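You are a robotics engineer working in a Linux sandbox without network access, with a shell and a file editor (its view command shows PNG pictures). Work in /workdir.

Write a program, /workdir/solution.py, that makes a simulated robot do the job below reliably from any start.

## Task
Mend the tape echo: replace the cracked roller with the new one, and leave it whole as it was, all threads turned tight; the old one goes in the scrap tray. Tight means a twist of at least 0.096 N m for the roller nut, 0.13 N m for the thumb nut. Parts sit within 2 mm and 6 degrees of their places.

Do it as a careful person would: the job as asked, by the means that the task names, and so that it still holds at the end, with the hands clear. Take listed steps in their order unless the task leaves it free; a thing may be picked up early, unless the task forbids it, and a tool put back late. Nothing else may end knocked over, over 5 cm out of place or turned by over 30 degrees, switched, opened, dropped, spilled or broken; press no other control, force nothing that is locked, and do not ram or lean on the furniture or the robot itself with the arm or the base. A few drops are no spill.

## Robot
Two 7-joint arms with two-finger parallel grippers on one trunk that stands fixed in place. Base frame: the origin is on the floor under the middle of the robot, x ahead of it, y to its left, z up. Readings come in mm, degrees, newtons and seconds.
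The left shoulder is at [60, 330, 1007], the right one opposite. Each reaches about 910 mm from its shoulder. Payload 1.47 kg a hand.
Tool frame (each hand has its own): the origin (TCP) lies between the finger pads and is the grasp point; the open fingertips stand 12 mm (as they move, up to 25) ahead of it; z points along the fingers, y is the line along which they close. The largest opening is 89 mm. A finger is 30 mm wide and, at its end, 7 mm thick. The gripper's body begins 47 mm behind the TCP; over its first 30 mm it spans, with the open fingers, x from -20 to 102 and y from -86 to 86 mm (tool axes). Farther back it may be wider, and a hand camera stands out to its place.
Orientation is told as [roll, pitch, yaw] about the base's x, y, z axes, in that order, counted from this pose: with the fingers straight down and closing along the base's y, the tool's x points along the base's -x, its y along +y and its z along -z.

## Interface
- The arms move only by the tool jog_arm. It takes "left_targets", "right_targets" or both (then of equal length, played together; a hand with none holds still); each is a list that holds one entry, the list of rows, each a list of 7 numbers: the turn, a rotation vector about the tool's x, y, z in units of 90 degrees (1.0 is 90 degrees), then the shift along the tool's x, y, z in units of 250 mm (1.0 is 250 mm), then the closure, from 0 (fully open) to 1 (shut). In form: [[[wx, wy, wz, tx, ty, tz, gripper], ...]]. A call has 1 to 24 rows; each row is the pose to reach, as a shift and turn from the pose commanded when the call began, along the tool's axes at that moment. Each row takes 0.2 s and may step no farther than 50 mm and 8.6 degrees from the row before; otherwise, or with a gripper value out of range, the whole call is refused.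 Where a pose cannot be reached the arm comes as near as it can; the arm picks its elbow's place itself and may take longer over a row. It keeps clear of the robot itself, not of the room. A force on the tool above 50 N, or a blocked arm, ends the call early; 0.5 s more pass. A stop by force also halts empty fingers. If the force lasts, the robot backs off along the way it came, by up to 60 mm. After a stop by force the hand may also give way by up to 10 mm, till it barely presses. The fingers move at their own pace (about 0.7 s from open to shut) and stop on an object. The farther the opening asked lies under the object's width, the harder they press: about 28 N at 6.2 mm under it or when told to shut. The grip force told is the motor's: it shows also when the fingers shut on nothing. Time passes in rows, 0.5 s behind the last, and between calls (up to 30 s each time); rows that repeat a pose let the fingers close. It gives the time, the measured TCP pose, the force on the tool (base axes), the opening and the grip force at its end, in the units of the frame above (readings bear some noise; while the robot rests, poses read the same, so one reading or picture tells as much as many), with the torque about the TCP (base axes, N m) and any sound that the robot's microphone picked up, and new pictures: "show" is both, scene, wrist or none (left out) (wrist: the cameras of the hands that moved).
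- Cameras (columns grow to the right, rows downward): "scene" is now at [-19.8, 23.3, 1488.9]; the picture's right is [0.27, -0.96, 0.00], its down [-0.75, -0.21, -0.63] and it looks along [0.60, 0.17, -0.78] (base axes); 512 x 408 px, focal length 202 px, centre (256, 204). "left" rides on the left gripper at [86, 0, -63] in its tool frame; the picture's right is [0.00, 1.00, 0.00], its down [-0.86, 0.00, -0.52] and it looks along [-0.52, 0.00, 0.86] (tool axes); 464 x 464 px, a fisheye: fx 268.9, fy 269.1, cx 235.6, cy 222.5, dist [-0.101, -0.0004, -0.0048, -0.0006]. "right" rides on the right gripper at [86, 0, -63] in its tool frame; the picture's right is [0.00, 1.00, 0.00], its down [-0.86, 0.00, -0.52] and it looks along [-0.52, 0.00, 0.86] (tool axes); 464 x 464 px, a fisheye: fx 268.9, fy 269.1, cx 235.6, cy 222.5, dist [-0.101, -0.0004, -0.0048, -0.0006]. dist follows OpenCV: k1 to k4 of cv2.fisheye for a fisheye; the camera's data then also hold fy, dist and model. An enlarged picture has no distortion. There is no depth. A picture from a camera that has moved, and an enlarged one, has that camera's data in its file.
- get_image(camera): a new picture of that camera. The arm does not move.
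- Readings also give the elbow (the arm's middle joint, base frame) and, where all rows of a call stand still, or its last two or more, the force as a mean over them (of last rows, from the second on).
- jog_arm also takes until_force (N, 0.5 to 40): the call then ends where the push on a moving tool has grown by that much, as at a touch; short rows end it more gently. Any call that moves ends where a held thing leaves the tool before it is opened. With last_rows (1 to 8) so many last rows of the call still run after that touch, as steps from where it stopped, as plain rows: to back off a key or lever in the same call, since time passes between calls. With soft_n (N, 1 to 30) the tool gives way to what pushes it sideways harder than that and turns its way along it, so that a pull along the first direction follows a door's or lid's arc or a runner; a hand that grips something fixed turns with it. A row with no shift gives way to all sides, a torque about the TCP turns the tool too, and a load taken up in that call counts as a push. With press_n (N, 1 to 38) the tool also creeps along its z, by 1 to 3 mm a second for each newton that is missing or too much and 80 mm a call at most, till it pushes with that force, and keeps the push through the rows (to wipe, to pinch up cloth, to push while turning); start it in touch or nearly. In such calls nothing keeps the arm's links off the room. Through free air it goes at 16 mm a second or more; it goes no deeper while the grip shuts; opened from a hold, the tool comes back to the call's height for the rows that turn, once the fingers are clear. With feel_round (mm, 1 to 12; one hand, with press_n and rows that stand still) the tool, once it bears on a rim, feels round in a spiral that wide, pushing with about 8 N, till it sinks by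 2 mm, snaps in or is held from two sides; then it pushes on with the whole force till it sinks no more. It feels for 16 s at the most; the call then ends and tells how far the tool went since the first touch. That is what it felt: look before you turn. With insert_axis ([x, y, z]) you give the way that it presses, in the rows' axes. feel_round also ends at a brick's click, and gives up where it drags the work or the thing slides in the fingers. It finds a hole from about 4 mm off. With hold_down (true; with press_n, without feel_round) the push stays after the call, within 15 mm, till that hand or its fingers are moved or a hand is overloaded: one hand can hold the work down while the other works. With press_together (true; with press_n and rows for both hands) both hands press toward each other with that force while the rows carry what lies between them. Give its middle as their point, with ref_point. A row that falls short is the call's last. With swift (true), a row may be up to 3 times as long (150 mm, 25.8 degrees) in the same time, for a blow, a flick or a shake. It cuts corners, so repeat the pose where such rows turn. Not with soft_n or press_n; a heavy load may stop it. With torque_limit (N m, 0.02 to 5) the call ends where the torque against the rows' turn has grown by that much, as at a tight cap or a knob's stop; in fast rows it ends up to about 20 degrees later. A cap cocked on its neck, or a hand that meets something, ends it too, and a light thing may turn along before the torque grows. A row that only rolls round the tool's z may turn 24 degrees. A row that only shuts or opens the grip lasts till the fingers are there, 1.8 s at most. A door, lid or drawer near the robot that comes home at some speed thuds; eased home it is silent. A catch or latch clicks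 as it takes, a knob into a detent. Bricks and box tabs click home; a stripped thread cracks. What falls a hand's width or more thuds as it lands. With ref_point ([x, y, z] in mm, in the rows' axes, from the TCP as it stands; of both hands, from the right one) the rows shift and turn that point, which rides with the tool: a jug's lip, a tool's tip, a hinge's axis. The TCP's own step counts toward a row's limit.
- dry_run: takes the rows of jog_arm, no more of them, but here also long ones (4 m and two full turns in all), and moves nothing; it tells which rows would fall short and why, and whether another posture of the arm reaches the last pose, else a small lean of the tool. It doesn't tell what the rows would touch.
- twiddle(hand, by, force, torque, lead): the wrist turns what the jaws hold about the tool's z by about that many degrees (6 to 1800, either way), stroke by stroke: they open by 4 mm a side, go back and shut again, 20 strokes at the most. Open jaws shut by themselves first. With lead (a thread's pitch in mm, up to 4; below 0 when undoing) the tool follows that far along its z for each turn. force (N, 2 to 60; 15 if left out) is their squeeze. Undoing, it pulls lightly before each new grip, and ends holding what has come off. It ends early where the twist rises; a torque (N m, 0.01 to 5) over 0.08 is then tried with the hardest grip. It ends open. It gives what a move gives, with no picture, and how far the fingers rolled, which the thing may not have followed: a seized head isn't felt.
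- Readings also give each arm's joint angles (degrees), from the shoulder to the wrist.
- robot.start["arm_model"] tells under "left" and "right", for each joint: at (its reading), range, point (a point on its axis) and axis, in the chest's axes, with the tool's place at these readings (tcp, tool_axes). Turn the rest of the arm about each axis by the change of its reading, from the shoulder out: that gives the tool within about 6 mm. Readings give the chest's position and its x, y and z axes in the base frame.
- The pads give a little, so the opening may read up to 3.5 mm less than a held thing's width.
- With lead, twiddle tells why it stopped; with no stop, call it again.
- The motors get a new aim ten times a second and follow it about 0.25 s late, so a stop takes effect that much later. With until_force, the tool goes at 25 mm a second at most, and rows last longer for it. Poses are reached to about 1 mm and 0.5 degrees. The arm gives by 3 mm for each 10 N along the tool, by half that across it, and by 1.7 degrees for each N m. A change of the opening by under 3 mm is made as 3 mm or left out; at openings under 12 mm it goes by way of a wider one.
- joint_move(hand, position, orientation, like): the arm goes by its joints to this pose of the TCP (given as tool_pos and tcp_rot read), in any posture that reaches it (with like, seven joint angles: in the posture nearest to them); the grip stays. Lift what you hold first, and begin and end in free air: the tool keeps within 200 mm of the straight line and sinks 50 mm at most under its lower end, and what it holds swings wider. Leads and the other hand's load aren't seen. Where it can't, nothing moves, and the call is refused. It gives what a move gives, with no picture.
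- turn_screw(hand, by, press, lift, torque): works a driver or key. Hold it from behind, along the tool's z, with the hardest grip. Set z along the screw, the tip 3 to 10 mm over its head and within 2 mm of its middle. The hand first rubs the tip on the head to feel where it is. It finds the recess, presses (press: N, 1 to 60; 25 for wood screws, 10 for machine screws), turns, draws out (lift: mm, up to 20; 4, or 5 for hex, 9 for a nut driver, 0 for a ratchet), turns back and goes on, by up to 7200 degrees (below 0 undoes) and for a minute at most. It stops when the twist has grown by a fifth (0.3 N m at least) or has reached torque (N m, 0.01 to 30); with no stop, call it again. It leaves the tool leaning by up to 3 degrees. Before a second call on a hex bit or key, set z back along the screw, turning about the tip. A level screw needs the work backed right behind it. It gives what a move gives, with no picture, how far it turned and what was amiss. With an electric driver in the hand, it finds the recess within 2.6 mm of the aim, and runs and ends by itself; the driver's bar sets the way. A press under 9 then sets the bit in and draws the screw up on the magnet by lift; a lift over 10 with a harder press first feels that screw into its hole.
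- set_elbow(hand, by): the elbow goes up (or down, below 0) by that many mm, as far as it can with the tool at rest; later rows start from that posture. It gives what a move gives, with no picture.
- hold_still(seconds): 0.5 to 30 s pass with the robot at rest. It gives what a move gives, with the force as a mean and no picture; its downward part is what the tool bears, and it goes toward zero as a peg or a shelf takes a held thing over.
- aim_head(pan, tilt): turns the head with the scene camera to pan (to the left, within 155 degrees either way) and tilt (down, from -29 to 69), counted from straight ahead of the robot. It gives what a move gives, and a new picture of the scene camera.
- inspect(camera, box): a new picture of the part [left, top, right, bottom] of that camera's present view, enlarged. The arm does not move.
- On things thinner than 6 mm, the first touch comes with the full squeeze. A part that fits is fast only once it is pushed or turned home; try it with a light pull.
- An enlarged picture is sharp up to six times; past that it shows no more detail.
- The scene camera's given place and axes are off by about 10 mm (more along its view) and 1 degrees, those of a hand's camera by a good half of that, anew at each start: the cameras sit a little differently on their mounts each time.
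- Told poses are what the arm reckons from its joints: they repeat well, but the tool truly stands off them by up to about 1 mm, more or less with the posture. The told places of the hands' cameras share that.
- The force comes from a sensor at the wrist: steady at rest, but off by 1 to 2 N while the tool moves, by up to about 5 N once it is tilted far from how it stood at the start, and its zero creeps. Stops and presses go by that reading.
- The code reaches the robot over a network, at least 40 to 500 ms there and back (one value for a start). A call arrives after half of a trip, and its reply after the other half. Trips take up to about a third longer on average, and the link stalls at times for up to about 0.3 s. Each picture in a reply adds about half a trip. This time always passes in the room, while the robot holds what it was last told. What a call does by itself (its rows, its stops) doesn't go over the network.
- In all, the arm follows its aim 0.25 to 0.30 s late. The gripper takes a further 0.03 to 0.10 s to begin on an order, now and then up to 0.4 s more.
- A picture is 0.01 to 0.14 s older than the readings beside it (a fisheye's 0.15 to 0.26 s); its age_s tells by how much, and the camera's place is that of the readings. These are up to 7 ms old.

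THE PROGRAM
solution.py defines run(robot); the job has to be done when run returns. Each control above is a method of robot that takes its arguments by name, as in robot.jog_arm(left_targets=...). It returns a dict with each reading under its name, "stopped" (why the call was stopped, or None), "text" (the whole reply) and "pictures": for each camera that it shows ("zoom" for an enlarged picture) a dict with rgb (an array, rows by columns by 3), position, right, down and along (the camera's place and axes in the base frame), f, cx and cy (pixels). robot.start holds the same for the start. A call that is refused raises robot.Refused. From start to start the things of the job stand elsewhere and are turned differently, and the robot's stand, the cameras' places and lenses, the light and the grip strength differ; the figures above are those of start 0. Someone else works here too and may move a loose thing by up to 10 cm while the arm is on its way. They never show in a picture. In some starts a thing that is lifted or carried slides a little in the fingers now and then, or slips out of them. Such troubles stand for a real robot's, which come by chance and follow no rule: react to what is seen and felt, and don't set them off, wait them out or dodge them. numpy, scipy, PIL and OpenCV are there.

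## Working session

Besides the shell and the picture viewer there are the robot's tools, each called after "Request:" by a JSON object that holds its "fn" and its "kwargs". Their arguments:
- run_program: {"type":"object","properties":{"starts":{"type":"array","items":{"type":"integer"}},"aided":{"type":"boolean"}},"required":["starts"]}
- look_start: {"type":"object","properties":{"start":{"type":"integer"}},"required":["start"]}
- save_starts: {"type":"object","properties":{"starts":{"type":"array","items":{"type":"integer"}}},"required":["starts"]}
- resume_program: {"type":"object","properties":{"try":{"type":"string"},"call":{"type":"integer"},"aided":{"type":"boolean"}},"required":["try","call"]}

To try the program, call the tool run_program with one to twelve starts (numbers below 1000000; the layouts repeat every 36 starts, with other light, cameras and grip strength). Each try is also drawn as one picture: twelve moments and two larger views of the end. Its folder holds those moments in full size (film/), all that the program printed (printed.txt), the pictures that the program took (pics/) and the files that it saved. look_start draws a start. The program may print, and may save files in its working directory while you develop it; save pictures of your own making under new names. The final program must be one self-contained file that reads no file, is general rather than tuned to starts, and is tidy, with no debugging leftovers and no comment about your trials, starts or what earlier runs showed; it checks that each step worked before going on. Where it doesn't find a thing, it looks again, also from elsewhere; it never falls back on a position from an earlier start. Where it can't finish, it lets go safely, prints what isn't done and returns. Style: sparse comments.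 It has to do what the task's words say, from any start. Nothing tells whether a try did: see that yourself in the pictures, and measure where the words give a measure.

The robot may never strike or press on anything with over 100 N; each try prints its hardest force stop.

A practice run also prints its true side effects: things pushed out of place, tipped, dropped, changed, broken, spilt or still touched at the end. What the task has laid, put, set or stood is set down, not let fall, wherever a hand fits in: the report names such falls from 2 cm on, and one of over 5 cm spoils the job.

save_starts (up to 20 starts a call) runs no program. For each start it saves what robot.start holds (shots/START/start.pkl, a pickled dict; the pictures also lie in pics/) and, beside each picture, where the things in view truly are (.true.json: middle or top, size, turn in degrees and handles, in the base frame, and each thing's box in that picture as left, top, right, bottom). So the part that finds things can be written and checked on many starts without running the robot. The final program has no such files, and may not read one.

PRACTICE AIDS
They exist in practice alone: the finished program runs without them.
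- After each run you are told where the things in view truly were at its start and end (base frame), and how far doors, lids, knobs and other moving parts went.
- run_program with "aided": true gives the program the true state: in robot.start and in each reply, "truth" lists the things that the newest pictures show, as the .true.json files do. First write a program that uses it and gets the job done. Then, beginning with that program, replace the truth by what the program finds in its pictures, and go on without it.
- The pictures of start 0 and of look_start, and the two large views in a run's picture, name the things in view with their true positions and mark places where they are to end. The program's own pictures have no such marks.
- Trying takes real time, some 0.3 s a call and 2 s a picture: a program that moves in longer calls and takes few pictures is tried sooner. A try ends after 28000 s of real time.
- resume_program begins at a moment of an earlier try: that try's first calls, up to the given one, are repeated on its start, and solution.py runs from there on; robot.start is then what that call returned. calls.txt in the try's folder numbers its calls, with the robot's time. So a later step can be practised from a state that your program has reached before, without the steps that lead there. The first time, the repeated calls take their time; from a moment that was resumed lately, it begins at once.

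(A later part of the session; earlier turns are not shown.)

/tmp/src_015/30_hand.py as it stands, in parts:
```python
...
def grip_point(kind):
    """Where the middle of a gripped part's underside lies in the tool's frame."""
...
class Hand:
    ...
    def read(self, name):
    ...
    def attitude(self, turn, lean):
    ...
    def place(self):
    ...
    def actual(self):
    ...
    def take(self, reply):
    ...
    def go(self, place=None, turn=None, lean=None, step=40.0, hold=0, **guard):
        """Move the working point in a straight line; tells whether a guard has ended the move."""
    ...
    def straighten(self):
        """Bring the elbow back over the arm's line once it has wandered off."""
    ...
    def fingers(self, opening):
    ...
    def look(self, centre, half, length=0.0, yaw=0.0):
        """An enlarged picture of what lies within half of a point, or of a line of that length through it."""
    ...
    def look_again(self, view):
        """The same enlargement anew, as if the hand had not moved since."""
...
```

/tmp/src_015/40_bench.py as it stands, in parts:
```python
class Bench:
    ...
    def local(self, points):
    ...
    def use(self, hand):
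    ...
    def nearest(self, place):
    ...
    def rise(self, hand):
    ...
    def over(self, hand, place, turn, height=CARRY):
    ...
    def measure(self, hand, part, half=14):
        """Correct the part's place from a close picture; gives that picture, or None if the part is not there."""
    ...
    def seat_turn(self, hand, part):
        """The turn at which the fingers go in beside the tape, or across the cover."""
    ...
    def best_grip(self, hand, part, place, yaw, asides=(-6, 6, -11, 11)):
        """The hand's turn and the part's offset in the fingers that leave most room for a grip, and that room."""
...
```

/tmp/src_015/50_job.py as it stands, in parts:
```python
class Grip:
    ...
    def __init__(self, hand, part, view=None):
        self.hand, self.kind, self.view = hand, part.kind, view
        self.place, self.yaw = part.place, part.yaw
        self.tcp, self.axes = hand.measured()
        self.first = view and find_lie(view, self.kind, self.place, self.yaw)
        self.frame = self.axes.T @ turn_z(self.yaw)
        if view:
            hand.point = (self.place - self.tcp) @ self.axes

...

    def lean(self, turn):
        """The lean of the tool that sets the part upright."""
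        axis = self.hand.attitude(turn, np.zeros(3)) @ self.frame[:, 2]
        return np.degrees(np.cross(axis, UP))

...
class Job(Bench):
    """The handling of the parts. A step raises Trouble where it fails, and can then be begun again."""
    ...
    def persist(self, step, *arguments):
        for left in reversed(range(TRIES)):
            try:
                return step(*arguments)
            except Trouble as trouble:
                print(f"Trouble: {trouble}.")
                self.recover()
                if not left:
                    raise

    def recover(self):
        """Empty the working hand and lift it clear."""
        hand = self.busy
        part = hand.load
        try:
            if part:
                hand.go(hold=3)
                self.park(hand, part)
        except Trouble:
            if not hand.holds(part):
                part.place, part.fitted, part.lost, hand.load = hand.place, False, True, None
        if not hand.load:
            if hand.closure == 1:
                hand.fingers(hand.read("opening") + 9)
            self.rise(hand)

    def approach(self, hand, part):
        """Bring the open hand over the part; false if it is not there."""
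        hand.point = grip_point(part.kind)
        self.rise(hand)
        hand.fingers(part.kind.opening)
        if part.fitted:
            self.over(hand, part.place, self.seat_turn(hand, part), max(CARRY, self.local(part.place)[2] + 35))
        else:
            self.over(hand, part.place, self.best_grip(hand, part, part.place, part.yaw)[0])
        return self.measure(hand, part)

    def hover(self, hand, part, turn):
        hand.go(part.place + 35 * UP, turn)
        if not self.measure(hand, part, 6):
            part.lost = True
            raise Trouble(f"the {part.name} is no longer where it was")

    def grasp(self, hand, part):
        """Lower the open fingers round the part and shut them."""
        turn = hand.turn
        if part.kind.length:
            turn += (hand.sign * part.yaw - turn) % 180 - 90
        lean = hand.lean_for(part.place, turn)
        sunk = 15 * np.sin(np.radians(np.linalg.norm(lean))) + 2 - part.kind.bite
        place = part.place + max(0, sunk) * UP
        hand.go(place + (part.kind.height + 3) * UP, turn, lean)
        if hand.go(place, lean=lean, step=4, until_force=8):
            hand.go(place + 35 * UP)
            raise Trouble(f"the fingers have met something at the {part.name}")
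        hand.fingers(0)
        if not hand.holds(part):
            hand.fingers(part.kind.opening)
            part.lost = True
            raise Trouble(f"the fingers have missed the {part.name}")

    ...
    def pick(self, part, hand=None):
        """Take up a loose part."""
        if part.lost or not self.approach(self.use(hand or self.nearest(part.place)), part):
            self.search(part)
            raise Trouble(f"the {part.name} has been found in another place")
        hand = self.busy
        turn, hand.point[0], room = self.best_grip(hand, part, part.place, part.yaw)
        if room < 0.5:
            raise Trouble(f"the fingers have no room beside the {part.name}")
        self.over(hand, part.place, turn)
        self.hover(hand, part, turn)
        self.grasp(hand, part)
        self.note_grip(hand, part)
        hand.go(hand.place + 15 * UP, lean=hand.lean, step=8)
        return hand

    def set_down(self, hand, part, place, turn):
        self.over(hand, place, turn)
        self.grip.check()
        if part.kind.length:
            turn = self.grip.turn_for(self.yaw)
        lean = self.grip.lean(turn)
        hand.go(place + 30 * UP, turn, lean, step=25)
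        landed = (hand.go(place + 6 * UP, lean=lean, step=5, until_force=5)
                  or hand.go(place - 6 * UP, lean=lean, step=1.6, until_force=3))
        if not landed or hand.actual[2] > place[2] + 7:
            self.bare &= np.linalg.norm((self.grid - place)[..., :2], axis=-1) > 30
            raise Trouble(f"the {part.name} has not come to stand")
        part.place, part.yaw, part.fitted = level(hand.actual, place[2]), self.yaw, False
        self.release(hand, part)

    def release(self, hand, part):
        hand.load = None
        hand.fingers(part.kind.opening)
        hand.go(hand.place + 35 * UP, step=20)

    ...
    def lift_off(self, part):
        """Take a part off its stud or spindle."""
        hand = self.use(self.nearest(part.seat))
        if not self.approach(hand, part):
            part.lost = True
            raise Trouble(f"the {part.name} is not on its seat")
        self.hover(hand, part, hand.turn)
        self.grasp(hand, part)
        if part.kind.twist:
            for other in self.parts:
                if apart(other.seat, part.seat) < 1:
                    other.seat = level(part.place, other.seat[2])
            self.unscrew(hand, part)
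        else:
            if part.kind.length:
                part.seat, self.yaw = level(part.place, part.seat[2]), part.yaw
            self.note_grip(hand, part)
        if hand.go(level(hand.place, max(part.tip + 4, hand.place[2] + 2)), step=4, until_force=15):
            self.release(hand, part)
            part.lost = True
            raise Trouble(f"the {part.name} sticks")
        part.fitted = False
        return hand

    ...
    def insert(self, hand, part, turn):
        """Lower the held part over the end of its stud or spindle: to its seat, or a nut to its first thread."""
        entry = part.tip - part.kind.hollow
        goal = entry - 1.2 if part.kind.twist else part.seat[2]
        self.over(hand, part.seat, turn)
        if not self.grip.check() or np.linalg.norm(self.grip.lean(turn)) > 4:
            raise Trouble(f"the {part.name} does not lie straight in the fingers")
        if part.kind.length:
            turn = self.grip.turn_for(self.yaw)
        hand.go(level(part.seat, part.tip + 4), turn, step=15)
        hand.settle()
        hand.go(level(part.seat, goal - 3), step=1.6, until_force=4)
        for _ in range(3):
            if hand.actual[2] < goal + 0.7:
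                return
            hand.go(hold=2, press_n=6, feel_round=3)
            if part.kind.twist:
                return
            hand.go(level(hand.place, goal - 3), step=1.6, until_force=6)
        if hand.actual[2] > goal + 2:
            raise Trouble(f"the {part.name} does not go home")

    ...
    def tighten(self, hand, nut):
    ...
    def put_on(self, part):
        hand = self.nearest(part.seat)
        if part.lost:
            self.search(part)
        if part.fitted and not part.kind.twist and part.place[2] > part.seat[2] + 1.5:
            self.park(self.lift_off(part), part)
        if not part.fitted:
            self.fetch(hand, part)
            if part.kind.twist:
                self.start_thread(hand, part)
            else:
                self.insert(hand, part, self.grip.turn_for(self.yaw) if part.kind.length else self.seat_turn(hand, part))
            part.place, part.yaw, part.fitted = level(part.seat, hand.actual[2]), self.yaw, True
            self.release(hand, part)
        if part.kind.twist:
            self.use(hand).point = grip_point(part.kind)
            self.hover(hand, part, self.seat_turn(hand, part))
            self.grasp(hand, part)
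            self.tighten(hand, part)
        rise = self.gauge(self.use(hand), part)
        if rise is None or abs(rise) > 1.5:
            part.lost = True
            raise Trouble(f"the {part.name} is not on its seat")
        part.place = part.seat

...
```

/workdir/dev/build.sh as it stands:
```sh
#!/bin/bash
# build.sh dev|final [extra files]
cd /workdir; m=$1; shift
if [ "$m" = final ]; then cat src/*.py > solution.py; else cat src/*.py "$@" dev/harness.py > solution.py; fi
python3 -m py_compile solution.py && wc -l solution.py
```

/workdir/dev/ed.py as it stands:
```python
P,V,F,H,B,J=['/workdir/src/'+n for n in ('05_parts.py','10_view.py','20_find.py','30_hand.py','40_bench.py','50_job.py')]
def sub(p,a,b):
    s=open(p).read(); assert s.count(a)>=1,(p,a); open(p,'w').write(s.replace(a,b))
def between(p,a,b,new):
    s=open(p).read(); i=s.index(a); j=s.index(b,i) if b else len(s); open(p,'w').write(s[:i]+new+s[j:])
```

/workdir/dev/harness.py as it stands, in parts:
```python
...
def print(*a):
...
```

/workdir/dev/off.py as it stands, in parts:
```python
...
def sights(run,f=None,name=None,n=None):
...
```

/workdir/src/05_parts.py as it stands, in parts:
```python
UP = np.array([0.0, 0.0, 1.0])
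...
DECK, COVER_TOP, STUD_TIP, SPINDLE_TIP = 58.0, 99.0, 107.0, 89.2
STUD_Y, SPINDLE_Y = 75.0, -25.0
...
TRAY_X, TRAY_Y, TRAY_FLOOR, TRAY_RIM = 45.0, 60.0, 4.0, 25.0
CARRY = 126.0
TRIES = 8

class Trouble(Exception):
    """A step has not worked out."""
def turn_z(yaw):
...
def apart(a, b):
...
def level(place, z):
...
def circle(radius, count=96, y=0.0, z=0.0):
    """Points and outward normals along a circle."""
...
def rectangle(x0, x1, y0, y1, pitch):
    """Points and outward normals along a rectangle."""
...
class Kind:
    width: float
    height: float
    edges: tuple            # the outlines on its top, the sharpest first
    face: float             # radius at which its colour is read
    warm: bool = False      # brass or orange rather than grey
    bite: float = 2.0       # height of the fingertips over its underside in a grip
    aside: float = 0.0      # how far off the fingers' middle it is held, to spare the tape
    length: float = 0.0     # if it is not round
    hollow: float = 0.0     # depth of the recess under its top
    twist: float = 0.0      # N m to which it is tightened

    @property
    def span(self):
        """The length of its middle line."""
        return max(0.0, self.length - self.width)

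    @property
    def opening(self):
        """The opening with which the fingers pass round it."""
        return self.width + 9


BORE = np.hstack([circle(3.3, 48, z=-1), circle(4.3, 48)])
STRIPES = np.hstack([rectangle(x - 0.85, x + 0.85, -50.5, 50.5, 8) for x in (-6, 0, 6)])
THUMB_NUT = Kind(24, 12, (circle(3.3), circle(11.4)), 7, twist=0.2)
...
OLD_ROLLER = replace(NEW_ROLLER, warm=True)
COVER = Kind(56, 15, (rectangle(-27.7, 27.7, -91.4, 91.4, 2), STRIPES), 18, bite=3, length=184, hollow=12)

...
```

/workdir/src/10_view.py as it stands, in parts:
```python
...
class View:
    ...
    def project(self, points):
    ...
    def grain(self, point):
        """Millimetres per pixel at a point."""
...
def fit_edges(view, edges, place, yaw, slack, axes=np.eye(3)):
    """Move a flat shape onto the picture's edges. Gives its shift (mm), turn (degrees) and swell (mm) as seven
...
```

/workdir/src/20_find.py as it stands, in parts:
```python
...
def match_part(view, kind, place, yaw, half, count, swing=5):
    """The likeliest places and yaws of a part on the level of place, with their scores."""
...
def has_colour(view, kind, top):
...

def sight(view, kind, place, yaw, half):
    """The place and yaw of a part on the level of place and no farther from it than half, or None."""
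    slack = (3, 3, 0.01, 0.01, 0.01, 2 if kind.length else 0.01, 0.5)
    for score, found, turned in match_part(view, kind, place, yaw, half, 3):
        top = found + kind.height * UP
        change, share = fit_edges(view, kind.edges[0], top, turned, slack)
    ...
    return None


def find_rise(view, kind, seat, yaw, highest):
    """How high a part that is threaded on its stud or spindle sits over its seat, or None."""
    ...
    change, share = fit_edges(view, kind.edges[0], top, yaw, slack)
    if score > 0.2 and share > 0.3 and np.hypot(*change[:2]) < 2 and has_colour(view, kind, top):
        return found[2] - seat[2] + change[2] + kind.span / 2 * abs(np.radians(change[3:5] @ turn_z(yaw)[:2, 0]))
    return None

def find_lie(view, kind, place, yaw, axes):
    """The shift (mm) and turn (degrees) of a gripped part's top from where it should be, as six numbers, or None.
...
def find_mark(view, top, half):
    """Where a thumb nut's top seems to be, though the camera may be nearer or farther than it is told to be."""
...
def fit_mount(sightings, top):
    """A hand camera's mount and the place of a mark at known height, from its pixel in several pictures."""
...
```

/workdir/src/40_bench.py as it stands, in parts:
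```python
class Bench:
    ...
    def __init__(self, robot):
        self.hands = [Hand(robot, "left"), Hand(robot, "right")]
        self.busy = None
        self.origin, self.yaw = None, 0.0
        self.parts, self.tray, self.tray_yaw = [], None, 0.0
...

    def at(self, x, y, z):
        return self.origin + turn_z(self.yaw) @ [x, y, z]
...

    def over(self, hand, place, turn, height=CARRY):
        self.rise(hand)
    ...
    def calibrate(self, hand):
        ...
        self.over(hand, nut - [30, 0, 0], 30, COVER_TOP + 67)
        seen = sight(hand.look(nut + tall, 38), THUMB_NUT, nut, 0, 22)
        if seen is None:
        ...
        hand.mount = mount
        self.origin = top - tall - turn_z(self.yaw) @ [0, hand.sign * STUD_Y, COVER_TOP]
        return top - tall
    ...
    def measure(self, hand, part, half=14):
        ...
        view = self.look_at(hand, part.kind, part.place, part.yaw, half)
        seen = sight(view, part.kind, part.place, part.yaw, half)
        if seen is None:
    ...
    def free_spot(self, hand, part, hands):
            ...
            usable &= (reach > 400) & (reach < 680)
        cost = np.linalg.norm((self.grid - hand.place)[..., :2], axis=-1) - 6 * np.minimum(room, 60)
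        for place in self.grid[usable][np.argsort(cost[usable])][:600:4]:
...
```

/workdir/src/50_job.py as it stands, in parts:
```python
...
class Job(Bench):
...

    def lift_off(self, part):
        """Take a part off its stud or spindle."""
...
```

```bash
cd /workdir; python3 - <<'EOF'
exec(open('/workdir/dev/ed.py').read())
sub(P,'STRIPES = np.hstack([rectangle(x - 0.85, x + 0.85, -50.5, 50.5, 8) for x in (-6, 0, 6)])',
'''LID = np.hstack([rectangle(-27.8, 27.8, -91.8, 91.8, 2), *(circle(3.75, 24, y) for y in (-STUD_Y, STUD_Y)),
                 *(rectangle(x - 0.9, x + 0.9, -50.5, 50.5, 3.5) for x in (-6, 0, 6))])''')
sub(P,'(rectangle(-27.7, 27.7, -91.4, 91.4, 2), STRIPES)','(LID,)')
sub(P,'CARRY = 126.0\n','CARRY, LANE = 126.0, -34.0    # height of a carried part, and x of the clear strip along the deck\n')
between(F,'def sight','def find_rise','''def sight(view, kind, place, yaw, half, least=0.5):
    """The place and yaw of a part on the level of place and no farther from it than half, or None."""
    slack = (3, 3, 1, 0.3, 0.01, 2, 0.5) if kind.length else (3, 3, 0.01, 0.01, 0.01, 0.01, 0.5)
    for score, found, turned in match_part(view, kind, place, yaw, half, 3):
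        top = found + kind.height * UP
        change, share = fit_edges(view, kind.edges[0], top, turned, slack, turn_z(turned))
        if score > least and share > 0.3 and abs(change[6]) < 0.5 and has_colour(view, kind, top):
            return level(found + change[:3], place[2]), turned + change[5]
    return None


''')
sub(F,'if score > 0.2 and share > 0.3 and np.hypot','if score > 0.3 and share > 0.3 and np.hypot')
sub(B,'''        self.busy = None
''','''        self.busy, self.attempt = None, 0
''')
sub(B,'''    def at(self, x, y, z):''','''    @property
    def standoff(self):
        """The way up from a part to where it is looked at; another one at each attempt."""
        return (35 + 6 * self.attempt) * UP

    def at(self, x, y, z):''')
sub(B,'''        self.rise(hand)
        hand.go(level(place, self.origin[2] + height), turn, step=30)
''','''        """Cross to a place at a safe height; what is carried over the echo is kept clear of its works."""
        self.rise(hand)
        ends = hand.place, level(place, self.origin[2] + height)
        if hand.load and apart(*ends) > 40 and max(map(self.support, ends)) >= DECK:
            for end, turned in zip(ends, (hand.turn, turn)):
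                hand.go(self.at(LANE, np.clip(self.local(end)[1], -190, 190), height), turned, step=30)
        hand.go(ends[1], turn, step=30)
''')
between(B,"        seen = sight(hand.look(nut + tall, 38)","        self.origin = top - tall",'''        top = find_mark(hand.look(nut + tall, 42), nut + tall, 26)
        if top is None:
            raise Trouble("a thumb nut is not to be seen")
        hand.fingers(8)
        hand.go(top + 30 * UP)
        if not hand.go(top - 30 * UP, step=1.6, until_force=2.5):
            raise Trouble("a thumb nut is not to be felt")
        touched = level(top, hand.actual[2] - THUMB_NUT.width / 2 * np.radians(np.linalg.norm(hand.lean)))
        hand.go(touched + 16 * UP)
        hand.fingers(70)
        sightings = []
        for turn, *offset in self.CALIBRATION:
            hand.go(touched - hand.attitude(turn, np.zeros(3)) @ offset, turn)
            hand.straighten()
            view = hand.look(touched, 40)
            seen = find_mark(view, touched, 26)
            if seen is not None:
                sightings.append((view.picture, view.project(seen)))
        if len(sightings) < 6:
            raise Trouble("a thumb nut is not to be seen from all sides")
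        mount, top, misfit = fit_mount(sightings, touched)
        if misfit > 0.4:
            raise Trouble(f"the {hand.side} camera's pictures do not agree")
        hand.mount = mount
        if apart(top, touched) > 16:
            raise Trouble("the fingers may have touched down beside a thumb nut")
''')
sub(B,'seen = sight(view, part.kind, part.place, part.yaw, half)','seen = sight(view, part.kind, part.place, part.yaw, half, 0.28 if part.fitted or hand.load else 0.5)')
sub(B,'- 6 * np.minimum(room, 60)','- 10 * np.minimum(room, 60)')
between(J,'        self.first = view and','    def lean(self','''        self.first = view and find_lie(view, self.kind, self.place, self.yaw, self.axes)
        self.frame = self.axes.T @ turn_z(self.yaw)
        if view:
            hand.point = (self.place - self.tcp) @ self.axes

    def check(self):
        """Allow for a slide in the fingers, as far as the part can be made out between them."""
        if self.first is None:
            return
        now = find_lie(self.hand.look_again(self.view), self.kind, self.place, self.yaw, self.axes)
        if now is not None and np.abs(now - self.first).max() > 0.7:
            shift, tilt = np.split(now - self.first, 2)
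            tilt, tall = Rotation.from_rotvec(tilt, degrees=True).as_matrix(), self.kind.height * UP
            self.hand.point = (self.place + tall + shift - tilt @ tall - self.tcp) @ self.axes
            self.frame = self.axes.T @ tilt @ turn_z(self.yaw)

''')
sub(J,'''        for left in reversed(range(TRIES)):''','''        for self.attempt in range(TRIES):''')
sub(J,'''                if not left:''','''                if self.attempt == TRIES - 1:''')
between(J,'''        if part.fitted:
            self.over(hand, part.place, self.seat_turn(hand, part), max''','''        if not self.measure(hand, part, 6):''','''        turn = self.seat_turn(hand, part) if part.fitted else self.best_grip(hand, part, part.place, part.yaw)[0]
        turn += np.sign(150 - turn) * 25 * (self.attempt % 3)
        self.over(hand, part.place, turn, max(CARRY, self.local(part.place + self.standoff)[2]))
        return self.measure(hand, part)

    def hover(self, hand, part, turn):
        self.over(hand, part.place, turn, max(self.local(hand.place)[2], self.local(part.place + self.standoff)[2]))
        hand.go(part.place + self.standoff)
''')
sub(J,'''        self.over(hand, part.place, turn)
        self.hover(hand, part, turn)''','''        self.hover(hand, part, turn)''')
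sub(J,'self.hover(hand, part, hand.turn)','self.hover(hand, part, self.seat_turn(hand, part))')
sub(J,'hand.go(hand.place + 35 * UP, step=20)','hand.go(hand.place + self.standoff, step=20)')
sub(J,'hand.go(place + 35 * UP)','hand.go(place + self.standoff)')
sub(J,'''        if not self.grip.check() or np.linalg.norm(self.grip.lean(turn)) > 4:''','''        self.grip.check()
        if np.linalg.norm(self.grip.lean(turn)) > 4:''')
sub(J,'hand.go(level(part.seat, part.tip + 4), turn, step=15)','hand.go(level(part.seat, part.tip + 4), turn, step=5, until_force=4)')
EOF
grep -n "def hover" -A8 src/50_job.py; grep -n "def put_on" -A28 src/50_job.py
```

```text
104:    def hover(self, hand, part, turn):
105-        self.over(hand, part.place, turn, max(self.local(hand.place)[2], self.local(part.place + self.standoff)[2]))
106-        hand.go(part.place + self.standoff)
107-        if not self.measure(hand, part, 6):
108-            part.lost = True
109-            raise Trouble(f"the {part.name} is no longer where it was")
110-
111-    def grasp(self, hand, part):
112-        """Lower the open fingers round the part and shut them."""
280:    def put_on(self, part):
281-        hand = self.nearest(part.seat)
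282-        if part.lost:
283-            self.search(part)
284-        if part.fitted and not part.kind.twist and part.place[2] > part.seat[2] + 1.5:
285-            self.park(self.lift_off(part), part)
286-        if not part.fitted:
287-            self.fetch(hand, part)
288-            if part.kind.twist:
289-                self.start_thread(hand, part)
290-            else:
291-                self.insert(hand, part, self.grip.turn_for(self.yaw) if part.kind.length else self.seat_turn(hand, part))
292-            part.place, part.yaw, part.fitted = level(part.seat, hand.actual[2]), self.yaw, True
293-            self.release(hand, part)
294-        if part.kind.twist:
295-            self.use(hand).point = grip_point(part.kind)
296-            self.hover(hand, part, self.seat_turn(hand, part))
297-            self.grasp(hand, part)
298-            self.tighten(hand, part)
299-        rise = self.gauge(self.use(hand), part)
300-        if rise is None or abs(rise) > 1.5:
301-            part.lost = True
302-            raise Trouble(f"the {part.name} is not on its seat")
303-        part.place = part.seat
304-
305-    def steps(self):
306-        left_nut, right_nut, cover, roller_nut, collar, old, new = self.parts
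307-        return [*((f"taking off the {part.name}", self.take_off, part)
308-                  for part in (left_nut, right_nut, cover, roller_nut, collar)),
```

```bash
cd /workdir; python3 - <<'EOF'
exec(open('/workdir/dev/ed.py').read())
sub(B,'def over(self, hand, place, turn, height=CARRY):','def over(self, hand, place, turn, height=None):')
sub(B,'''        ends = hand.place, level''','''        height = height or max(CARRY, self.local(place + self.standoff)[2])
        ends = hand.place, level''')
between(J,"        turn += np.sign(150 - turn)","    def grasp",'''        self.over(hand, part.place, turn + np.sign(150 - turn) * 25 * (self.attempt % 3))
        return self.measure(hand, part)

    def hover(self, hand, part, turn):
        if abs(turn - hand.turn) > 5:
            self.over(hand, part.place, turn)
        hand.go(part.place + self.standoff, turn)
        if not self.measure(hand, part, 6):
            part.lost = True
            raise Trouble(f"the {part.name} is no longer where it was")

''')
between(J,'    def lift_off','''        if part.kind.twist:
            for other''','''    def take_hold(self, part):
        """Grip a part that is on its stud or spindle."""
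        hand = self.use(self.nearest(part.seat))
        if not self.approach(hand, part):
            part.lost = True
            raise Trouble(f"the {part.name} is not on its seat")
        self.hover(hand, part, self.seat_turn(hand, part))
        self.grasp(hand, part)
        return hand

    def lift_off(self, part):
        hand = self.take_hold(part)
''')
sub(J,'''            self.use(hand).point = grip_point(part.kind)
            self.hover(hand, part, self.seat_turn(hand, part))
            self.grasp(hand, part)
            self.tighten(hand, part)
''','''            self.tighten(self.take_hold(part), part)
''')
EOF
cat > /tmp/b.py <<'EOF'
exec(open('/workdir/dev/off.py').read())
import time
for run in ['015_start10','015_start4','015_start0']:
  for s,v,k in sights(run,'sight','thumb nut'):
    if 'calibrate' not in s['stack']: continue
    t=time.time(); top=s['place']+12*UP
    m=find_mark(v,top,26)
    print(run,s['n'],None if m is None else (np.round(np.linalg.norm(m-v.origin)-np.linalg.norm(top-v.origin),1), None if s['found'] is None else (v.project(m)-v.project(s['found'][0]+12*UP))*v.grain(top)),'%.1f'%(time.time()-t))
EOF
python3 /tmp/b.py | awk 'NR%3==1'; grep -h "== calibrate" runs/015*/log.txt | cut -c1-200 | sed 's/.*(array//' | cut -c1-60
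```

```text
015_start10 8 (np.float64(-4.4), array([-0., -0.])) 0.4
015_start10 22 (np.float64(-0.4), array([-0., -0.])) 0.3
015_start10 31 (np.float64(5.7), array([-0.,  0.])) 0.3
015_start10 42 (np.float64(-17.1), array([-0.,  0.])) 0.3
015_start10 57 (np.float64(-17.7), array([-0.,  0.])) 0.3
015_start10 66 (np.float64(-11.9), None) 0.3
015_start10 76 (np.float64(-16.9), array([0., 0.])) 0.4
015_start10 91 (np.float64(-17.8), array([0., 0.])) 0.3
015_start10 100 (np.float64(-11.6), None) 0.4
015_start4 8 (np.float64(-11.6), array([-0.,  0.])) 0.3
015_start4 22 (np.float64(-1.1), array([0., 0.])) 0.4
015_start4 31 (np.float64(-5.4), array([0., 0.])) 0.3
015_start4 42 (np.float64(-5.3), array([-0.,  0.])) 0.4
015_start4 57 (np.float64(0.0), array([-0.,  0.])) 0.3
015_start4 66 (np.float64(11.7), array([-0.,  0.])) 0.3
015_start0 8 (np.float64(-12.2), array([-0.,  0.])) 0.3
015_start0 22 (np.float64(1.6), array([0., 0.])) 0.3
015_start0 31 (np.float64(2.4), array([-0., -0.])) 0.3
015_start0 42 (np.float64(-13.7), array([ 0., -0.])) 0.3
015_start0 57 (np.float64(-10.5), array([-0.,  0.])) 0.3
015_start0 66 (np.float64(3.2), array([0., 0.])) 0.3
([ 0.1 ,  0.22,  0.12,  0.27, -1.51, -7.11]), array([640.6 ,
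([ 0.57, -0.33,  0.17, -3.64, -2.29, -0.04]), array([638.73,
([-0.24, -0.12,  0.18, -2.39,  0.07, -8.51]), array([640.39,
([-0.15,  0.04, -0.3 ,  0.78,  5.57,  1.54]), array([640.25,
([-0.22, -0.3 , -0.13,  0.82,  0.43, -6.53]), array([689.68,
([ 0.29,  1.17, -0.37, -7.34, -5.86,  9.67]), array([689.62,
([ 0.28, -0.61,  0.11,  1.19,  4.24,  4.65]), array([690.  ,
([ 0.11, -0.13, -0.46,  1.22, -1.97, -2.49]), array([690.12,
([-0.3 , -0.22,  0.12,  3.55, -0.93,  8.01]), array([639.59,
([-0.57, -0.06, -0.12, -1.72, -0.04, 12.26]), array([639.96,
([-0.24, -0.6 , -0.22,  2.88, -7.33, -0.88]), array([640.2 ,
([ 0.28, -0.37, -0.04,  1.36,  1.96,  3.12]), array([640.02,
([ 0.08, -0.09, -0.03,  7.53,  0.48,  1.41]), array([641.17,
([-0.44, -0.13,  0.14, -1.56, -4.73, -9.31]), array([638.53,
([-0.21, -0.1 ,  0.22, -1.14,  0.94,  5.05]), array([640.22,
([ 0.42, -0.1 ,  0.  ,  0.83, -1.3 , -3.95]), array([640.29,
([ 0.56,  0.86, -0.16,  0.88,  0.34, -2.17]), array([638.93,
([ 0.21, -0.08,  0.35, -2.9 , -0.63, -2.14]), array([639.83,
([-0.46,  0.18, -0.53, -5.68,  1.84, -7.83]), array([691.25,
([-0.57, -0.19, -0.37, -2.31,  4.39, -6.31]), array([688.52,
```

```bash
cd /workdir; cat > /tmp/x.py <<'EOF'

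_MAX_TROUBLES = 12
_tighten = Job.tighten
def _probe(job, hand, nut):
    _tighten(job, hand, nut)
    if job.origin[1] > 50 and nut.name != "right thumb nut":
        job.take_hold(nut)
        hand.take(hand.robot.hold_still(seconds=1)); m = [(0, hand.read("moment")[2])]
        for i in range(1, 16):
            hand.go(turn=hand.turn + hand.sign * (1 if i < 7 else 4), hold=2)
            m.append((round(hand.read("tcp_rot")[2], 1), hand.read("moment")[2]))
        print("PROBE", nut.name, m)
        _tighten(job, hand, nut)
Job.tighten = _probe
EOF
dev/build.sh dev /tmp/x.py
```

```text
1323 solution.py
```

Request:
{"fn": "run_program", "kwargs": {"starts": [7,9,11,12,14,15,16,17,18,19,38,41], "aided": true}}

```text
start 7: the program ran to its end; ended at 1569 s after 497 calls; force stops 0; side effects: none; picture: runs/016_start7/film.png
truly, at the start (base frame, mm): new roller middle [530.0, -260.0, 747.0], turned 117.0 degrees; head cover middle [640.0, -70.0, 831.0], turned -90.0 degrees; thumb nut middle [640.0, 5.0, 845.0], turned -90.0 degrees; thumb nut middle [640.0, -145.0, 845.0], turned -90.0 degrees; echo scrap top [655.0, 210.0, 744.0], turned -90.0 degrees; tape echo middle [679.0, -70.0, 793.0], turned -90.0 degrees
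truly, at the end (base frame, mm): head cover middle [641.0, -70.0, 831.0], turned -90.0 degrees; thumb nut middle [640.0, 5.0, 845.0], turned 3.0 degrees; thumb nut middle [640.0, -145.0, 845.0], turned -130.0 degrees; cracked roller middle [656.0, 208.0, 751.0], turned 120.0 degrees; echo scrap top [655.0, 210.0, 744.0], turned -90.0 degrees; scrap tray middle [655.0, 210.0, 752.0], turned -90.0 degrees; tape echo middle [680.0, -70.0, 793.0], turned -90.0 degrees
#497 t1569 The roller is replaced and the echo is closed.
calls 497 sim 1569.0 real 2852

start 9: the program ran to its end; ended at 1736 s after 589 calls; force stops 0; side effects: none; picture: runs/016_start9/film.png
truly, at the start (base frame, mm): new roller middle [683.0, -323.0, 747.0], turned -63.0 degrees; head cover middle [640.0, -20.0, 831.0], turned -90.0 degrees; thumb nut middle [640.0, 55.0, 845.0], turned -90.0 degrees; thumb nut middle [640.0, -95.0, 845.0], turned -90.0 degrees; echo scrap top [655.0, 260.0, 744.0], turned -90.0 degrees; scrap tray middle [655.0, 260.0, 752.0], turned -90.0 degrees
truly, at the end (base frame, mm): head cover middle [640.0, -19.0, 831.0], turned -90.0 degrees; thumb nut middle [640.0, 55.0, 845.0], turned -13.0 degrees; thumb nut middle [640.0, -95.0, 845.0], turned -43.0 degrees; cracked roller middle [658.0, 262.0, 751.0], turned 120.0 degrees; echo scrap top [655.0, 260.0, 744.0], turned -90.0 degrees; scrap tray middle [655.0, 260.0, 752.0], turned -90.0 degrees; tape echo middle [680.0, -20.0, 793.0], turned -90.0 degrees
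#135 t550 Trouble: the right thumb nut has slipped out of the fingers.
#195 t802 Trouble: the roller nut is not where it was laid.
#350 t1008 Trouble: the roller nut is no longer where it was.
#368 t1037 Trouble: the roller nut has been found in another place.
#377 t1050 Trouble: the roller nut is no longer where it was.
#395 t1081 Trouble: the roller nut has been found in another place.
#406 t1099 Trouble: the roller nut has been found in another place.
#453 t1292 Trouble: the roller nut is not on its seat.
#589 t1736 The roller is replaced and the echo is closed.
calls 589 sim 1736.4 real 3030

start 11: the program ran to its end; ended at 1688 s after 564 calls; force stops 0; side effects: none; picture: runs/016_start11/film.png
truly, at the start (base frame, mm): new roller middle [529.0, -166.0, 747.0], turned 8.0 degrees; head cover middle [640.0, 80.0, 831.0], turned -90.0 degrees; thumb nut middle [640.0, 155.0, 845.0], turned -90.0 degrees; thumb nut middle [640.0, 5.0, 845.0], turned -90.0 degrees; echo scrap top [655.0, 360.0, 744.0], turned -90.0 degrees; scrap tray middle [655.0, 360.0, 752.0], turned -90.0 degrees; tape echo middle [679.0, 80.0, 793.0], turned -90.0 degrees
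truly, at the end (base frame, mm): spacer collar middle [640.0, 55.0, 818.0], turned -90.0 degrees; head cover middle [640.0, 80.0, 831.0], turned -90.0 degrees; thumb nut middle [640.0, 155.0, 845.0], turned 10.0 degrees; thumb nut middle [640.0, 5.0, 845.0], turned 2.0 degrees; cracked roller middle [656.0, 361.0, 751.0], turned 120.0 degrees; echo scrap top [655.0, 360.0, 744.0], turned -90.0 degrees; scrap tray middle [655.0, 360.0, 752.0], turned -90.0 degrees; tape echo middle [680.0, 80.0, 793.0], turned -90.0 degrees
#381 t1174 PROBE roller nut [(0, 0.02), (-179.2, -0.14), (-178.5, -0.14), (-177.4, -0.15), (-176.2, -0.13), (-175.3, -0.14), (-174.4, -0.14), (-170.5, -0.14), (-166.4, -0.13), (-162.4, -0.1), (-158.3, -0.07), (-154.3, -0.06), (-150.1, -0.03), (-146.0, -0.02), (-142.0, -0.02), (-138.0, -0.02)]
#517 t1608 Trouble: the left hand did not get where it should (stopped in row 3 (left hand): the held thing left the tool; the commanded pose is now the measured one).
#559 t1670 PROBE left thumb nut [(0, 0.02), (-178.8, 0.02), (-178.0, 0.05), (-176.9, 0.01), (-175.9, 0.02), (-175.1, -0.04), (-174.2, -0.13), (-170.4, -0.23), (-166.3, -0.2), (-162.2, -0.12), (-157.8, -0.08), (-153.9, -0.03), (-149.7, -0.03), (-145.9, -0.02), (-142.1, -0.02), (-137.7, 0.01)]
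#564 t1688 The roller is replaced and the echo is closed.
calls 564 sim 1687.9 real 3158

start 12: the program ran to its end; ended at 1630 s after 500 calls; force stops 0; side effects: none; picture: runs/016_start12/film.png
truly, at the start (base frame, mm): new roller middle [641.0, -292.0, 747.0], turned 70.0 degrees; head cover middle [640.0, -70.0, 831.0], turned -90.0 degrees; thumb nut middle [640.0, 5.0, 845.0], turned -90.0 degrees; thumb nut middle [640.0, -145.0, 845.0], turned -90.0 degrees; echo scrap top [655.0, 210.0, 744.0], turned -90.0 degrees
truly, at the end (base frame, mm): spacer collar middle [640.0, -95.0, 818.0], turned -90.0 degrees; head cover middle [641.0, -70.0, 831.0], turned -90.0 degrees; thumb nut middle [640.0, 5.0, 845.0], turned 105.0 degrees; thumb nut middle [640.0, -145.0, 845.0], turned -114.0 degrees; cracked roller middle [657.0, 208.0, 751.0], turned 90.0 degrees; echo scrap top [655.0, 210.0, 744.0], turned -90.0 degrees; scrap tray middle [655.0, 210.0, 752.0], turned -90.0 degrees; tape echo middle [680.0, -70.0, 793.0], turned -90.0 degrees
#109 t362 Trouble: the left thumb nut has slipped out of the fingers.
#500 t1630 The roller is replaced and the echo is closed.
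calls 500 sim 1629.5 real 2975

start 14: the program ran to its end; ended at 1933 s after 553 calls; force stops 0; side effects: none; picture: runs/016_start14/film.png
truly, at the start (base frame, mm): new roller middle [554.0, -268.0, 747.0], turned -137.0 degrees; head cover middle [640.0, 80.0, 831.0], turned -90.0 degrees; thumb nut middle [640.0, 155.0, 845.0], turned -90.0 degrees; thumb nut middle [640.0, 5.0, 845.0], turned -90.0 degrees; cracked roller middle [640.0, 55.0, 807.0], turned -90.0 degrees; echo scrap top [655.0, 360.0, 744.0], turned -90.0 degrees; scrap tray middle [655.0, 360.0, 752.0], turned -90.0 degrees; tape echo middle [679.0, 80.0, 793.0], turned -90.0 degrees
truly, at the end (base frame, mm): spacer collar middle [640.0, 55.0, 818.0], turned -89.0 degrees; head cover middle [641.0, 79.0, 831.0], turned -90.0 degrees; thumb nut middle [640.0, 155.0, 845.0], turned 9.0 degrees; thumb nut middle [640.0, 5.0, 845.0], turned 6.0 degrees; cracked roller middle [658.0, 359.0, 751.0], turned 120.0 degrees; echo scrap top [655.0, 360.0, 744.0], turned -90.0 degrees; scrap tray middle [655.0, 360.0, 752.0], turned -90.0 degrees; tape echo middle [680.0, 80.0, 793.0], turned -90.0 degrees
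#407 t1400 PROBE roller nut [(0, 0.03), (-179.1, -0.14), (-178.3, -0.15), (-177.2, -0.14), (-176.3, -0.17), (-175.2, -0.17), (-174.4, -0.14), (-170.4, -0.15), (-166.0, -0.14), (-162.2, -0.11), (-157.9, -0.1), (-154.1, -0.06), (-150.0, -0.05), (-145.8, -0.05), (-141.7, -0.04), (-137.7, -0.06)]
#548 t1912 PROBE left thumb nut [(0, 0.04), (-178.8, 0.08), (-177.8, 0.03), (-176.9, -0.12), (-176.0, -0.18), (-175.1, -0.23), (-174.1, -0.23), (-170.3, -0.26), (-166.1, -0.19), (-161.8, -0.15), (-157.9, -0.08), (-153.8, -0.07), (-149.7, -0.05), (-145.8, -0.02), (-141.6, -0.04), (-137.6, -0.04)]
#553 t1933 The roller is replaced and the echo is closed.
calls 553 sim 1933.2 real 3249

start 15: the program ran to its end; ended at 1853 s after 683 calls; force stops 0; side effects: none; picture: runs/016_start15/film.png
truly, at the start (base frame, mm): new roller middle [780.0, -181.0, 747.0], turned -141.0 degrees; head cover middle [640.0, 80.0, 831.0], turned -90.0 degrees; thumb nut middle [640.0, 155.0, 845.0], turned -90.0 degrees; thumb nut middle [640.0, 5.0, 845.0], turned -90.0 degrees; echo scrap top [655.0, 360.0, 744.0], turned -90.0 degrees; scrap tray middle [655.0, 360.0, 752.0], turned -90.0 degrees; tape echo middle [679.0, 80.0, 793.0], turned -90.0 degrees
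truly, at the end (base frame, mm): spacer collar middle [640.0, 55.0, 818.0], turned -90.0 degrees; head cover middle [640.0, 80.0, 831.0], turned -90.0 degrees; thumb nut middle [640.0, 155.0, 845.0], turned 8.0 degrees; thumb nut middle [640.0, 5.0, 845.0], turned 12.0 degrees; cracked roller middle [656.0, 362.0, 751.0], turned 120.0 degrees; echo scrap top [655.0, 360.0, 744.0], turned -90.0 degrees; scrap tray middle [655.0, 360.0, 752.0], turned -90.0 degrees; tape echo middle [679.0, 80.0, 793.0], turned -90.0 degrees
#355 t1009 Trouble: the new roller is no longer where it was.
#477 t1298 Trouble: the left hand did not get where it should (stopped in row 3 (left hand): the held thing left the tool; the commanded pose is now the measured one).
#491 t1313 Trouble: the fingers have missed the roller nut.
#536 t1376 PROBE roller nut [(0, 0.0), (-179.3, -0.18), (-178.4, -0.17), (-177.2, -0.16), (-176.5, -0.14), (-175.1, -0.15), (-174.4, -0.14), (-170.2, -0.13), (-166.1, -0.09), (-162.0, -0.05), (-158.1, -0.03), (-154.0, -0.03), (-150.0, -0.02), (-146.3, -0.02), (-142.1, -0.01), (-138.1, -0.01)]
#677 t1831 PROBE left thumb nut [(0, 0.05), (-179.1, -0.11), (-178.2, -0.14), (-177.1, -0.16), (-176.4, -0.25), (-175.3, -0.33), (-174.6, -0.28), (-170.2, -0.15), (-166.1, -0.22), (-161.9, -0.14), (-158.0, -0.11), (-153.8, -0.1), (-149.7, -0.07), (-145.8, -0.05), (-142.0, -0.06), (-137.9, -0.08)]
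#683 t1853 The roller is replaced and the echo is closed.
calls 683 sim 1852.6 real 3274

start 16: the program ran to its end; ended at 1722 s after 515 calls; force stops 0; side effects: none; picture: runs/016_start16/film.png
truly, at the start (base frame, mm): new roller middle [566.0, -172.0, 747.0], turned -101.0 degrees; head cover middle [640.0, 30.0, 831.0], turned -90.0 degrees; thumb nut middle [640.0, 105.0, 845.0], turned -90.0 degrees; thumb nut middle [640.0, -45.0, 845.0], turned -90.0 degrees; echo scrap top [655.0, 310.0, 744.0], turned -90.0 degrees; scrap tray middle [655.0, 310.0, 752.0], turned -90.0 degrees; tape echo middle [679.0, 30.0, 793.0], turned -90.0 degrees
truly, at the end (base frame, mm): spacer collar middle [640.0, 5.0, 818.0], turned -90.0 degrees; head cover middle [640.0, 30.0, 831.0], turned -90.0 degrees; thumb nut middle [640.0, 105.0, 845.0], turned 15.0 degrees; thumb nut middle [640.0, -45.0, 845.0], turned -135.0 degrees; cracked roller middle [658.0, 309.0, 751.0], turned 120.0 degrees; echo scrap top [655.0, 310.0, 744.0], turned -90.0 degrees; scrap tray middle [655.0, 310.0, 752.0], turned -90.0 degrees; tape echo middle [680.0, 30.0, 793.0], turned -90.0 degrees
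#174 t640 Trouble: the head cover is not where it was laid.
#515 t1722 The roller is replaced and the echo is closed.
calls 515 sim 1722.0 real 3026

start 17: the program ran to its end; ended at 1688 s after 532 calls; force stops 0; side effects: none; picture: runs/016_start17/film.png
truly, at the start (base frame, mm): new roller middle [655.0, -313.0, 747.0], turned 108.0 degrees; head cover middle [640.0, -70.0, 831.0], turned -90.0 degrees; thumb nut middle [640.0, 5.0, 845.0], turned -90.0 degrees; thumb nut middle [640.0, -145.0, 845.0], turned -90.0 degrees; echo scrap top [655.0, 210.0, 744.0], turned -90.0 degrees; scrap tray middle [655.0, 210.0, 752.0], turned -90.0 degrees; tape echo middle [679.0, -70.0, 793.0], turned -90.0 degrees
truly, at the end (base frame, mm): head cover middle [640.0, -70.0, 831.0], turned -90.0 degrees; thumb nut middle [640.0, 5.0, 845.0], turned -2.0 degrees; thumb nut middle [640.0, -145.0, 845.0], turned -128.0 degrees; cracked roller middle [659.0, 212.0, 751.0], turned 120.0 degrees; echo scrap top [655.0, 210.0, 744.0], turned -90.0 degrees; scrap tray middle [655.0, 210.0, 752.0], turned -90.0 degrees; tape echo middle [679.0, -70.0, 793.0], turned -90.0 degrees
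#38 t62 Trouble: the fingers may have touched down beside a thumb nut.
#532 t1688 The roller is replaced and the echo is closed.
calls 532 sim 1688.4 real 3115

start 18: the program ran to its end; ended at 1673 s after 500 calls; force stops 0; side effects: none; picture: runs/016_start18/film.png
truly, at the start (base frame, mm): new roller middle [683.0, -259.0, 747.0], turned -152.0 degrees; head cover middle [690.0, -20.0, 831.0], turned -90.0 degrees; thumb nut middle [690.0, 55.0, 845.0], turned -90.0 degrees; thumb nut middle [690.0, -95.0, 845.0], turned -90.0 degrees; cracked roller middle [690.0, -45.0, 807.0], turned -90.0 degrees; echo scrap top [705.0, 260.0, 744.0], turned -90.0 degrees; scrap tray middle [705.0, 260.0, 752.0], turned -90.0 degrees
truly, at the end (base frame, mm): new roller middle [690.0, -45.0, 807.0], turned 67.0 degrees; head cover middle [690.0, -19.0, 831.0], turned -91.0 degrees; thumb nut middle [690.0, 55.0, 845.0], turned 13.0 degrees; thumb nut middle [690.0, -95.0, 845.0], turned -128.0 degrees; cracked roller middle [708.0, 258.0, 751.0], turned 120.0 degrees; echo scrap top [705.0, 260.0, 744.0], turned -90.0 degrees; scrap tray middle [705.0, 260.0, 752.0], turned -90.0 degrees; tape echo middle [730.0, -20.0, 793.0], turned -90.0 degrees
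#500 t1673 The roller is replaced and the echo is closed.
calls 500 sim 1672.9 real 2942

start 19: the program ran to its end; ended at 1757 s after 516 calls; force stops 0; side effects: none; picture: runs/016_start19/film.png
truly, at the start (base frame, mm): new roller middle [761.0, -434.0, 747.0], turned 49.0 degrees; head cover middle [640.0, -120.0, 831.0], turned -90.0 degrees; thumb nut middle [640.0, -45.0, 845.0], turned -90.0 degrees; thumb nut middle [640.0, -195.0, 845.0], turned -90.0 degrees; echo scrap top [655.0, 160.0, 744.0], turned -90.0 degrees; scrap tray middle [655.0, 160.0, 752.0], turned -90.0 degrees; tape echo middle [679.0, -120.0, 793.0], turned -90.0 degrees
truly, at the end (base frame, mm): head cover middle [640.0, -120.0, 831.0], turned -90.0 degrees; thumb nut middle [640.0, -45.0, 845.0], turned -134.0 degrees; thumb nut middle [640.0, -195.0, 845.0], turned -135.0 degrees; cracked roller middle [656.0, 159.0, 751.0], turned 120.0 degrees; echo scrap top [655.0, 160.0, 744.0], turned -90.0 degrees; scrap tray middle [655.0, 160.0, 752.0], turned -90.0 degrees; tape echo middle [679.0, -120.0, 793.0], turned -90.0 degrees
#516 t1757 The roller is replaced and the echo is closed.
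calls 516 sim 1757.0 real 3053

start 38: the program ran to its end; ended at 749 s after 230 calls; force stops 0; side effects: none; picture: runs/016_start38/film.png
truly, at the start (base frame, mm): new roller middle [614.0, -218.0, 747.0], turned -166.0 degrees; head cover middle [640.0, -20.0, 831.0], turned -90.0 degrees; thumb nut middle [640.0, 55.0, 845.0], turned -90.0 degrees; thumb nut middle [640.0, -95.0, 845.0], turned -90.0 degrees; echo scrap top [655.0, 260.0, 744.0], turned -90.0 degrees; tape echo middle [679.0, -20.0, 793.0], turned -90.0 degrees; scrap tray middle [655.0, 260.0, 752.0], turned -90.0 degrees
truly, at the end (base frame, mm): new roller middle [614.0, -218.0, 747.0], turned -166.0 degrees; head cover middle [641.0, -21.0, 837.0], turned -89.0 degrees; thumb nut middle [545.0, 184.0, 746.0], turned 86.0 degrees; thumb nut middle [547.0, -285.0, 746.0], turned -127.0 degrees; cracked roller middle [640.0, -45.0, 807.0], turned -90.0 degrees; echo scrap top [655.0, 260.0, 744.0], turned -90.0 degrees; scrap tray middle [655.0, 260.0, 752.0], turned -90.0 degrees; tape echo middle [679.0, -20.0, 793.0], turned -90.0 degrees
#160 t642 Trouble: there is no room to lay the head cover down.
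#162 t645 Trouble: the head cover has slipped out of the fingers.
#182 t676 Trouble: there is no room to lay the head cover down.
#184 t680 Trouble: the head cover has slipped out of the fingers.
#204 t708 Trouble: there is no room to lay the head cover down.
#206 t712 Trouble: the head cover has slipped out of the fingers.
#225 t738 Trouble: there is no room to lay the head cover down.
#227 t741 Trouble: the head cover has slipped out of the fingers.
#228 t743 Stopped: the head cover has slipped out of the fingers. Not done: taking off the head cover, taking off the roller nut, taking off the spacer collar, laying the cracked roller in the scrap tray, fitting the new roller, fitting the spacer collar, fitting the roller nut, fitting the head cover, fitting the right thumb nut, fitting the left thumb nut.
calls 230 sim 749.2 real 1424

start 41: the program ran to its end; ended at 1603 s after 514 calls; force stops 0; side effects: none; picture: runs/016_start41/film.png
truly, at the start (base frame, mm): new roller middle [628.0, -304.0, 747.0], turned -104.0 degrees; head cover middle [640.0, -20.0, 831.0], turned -90.0 degrees; thumb nut middle [640.0, 55.0, 845.0], turned -90.0 degrees; thumb nut middle [640.0, -95.0, 845.0], turned -90.0 degrees; echo scrap top [655.0, 260.0, 744.0], turned -90.0 degrees; scrap tray middle [655.0, 260.0, 752.0], turned -90.0 degrees; tape echo middle [679.0, -20.0, 793.0], turned -90.0 degrees
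truly, at the end (base frame, mm): head cover middle [640.0, -19.0, 831.0], turned -90.0 degrees; thumb nut middle [640.0, 55.0, 845.0], turned 5.0 degrees; thumb nut middle [640.0, -95.0, 845.0], turned -150.0 degrees; cracked roller middle [659.0, 258.0, 751.0], turned 120.0 degrees; echo scrap top [655.0, 260.0, 744.0], turned -90.0 degrees; scrap tray middle [655.0, 260.0, 752.0], turned -90.0 degrees; tape echo middle [679.0, -20.0, 793.0], turned -90.0 degrees
#390 t1181 Trouble: the head cover is no longer where it was.
#514 t1603 The roller is replaced and the echo is closed.
calls 514 sim 1602.8 real 2901
```

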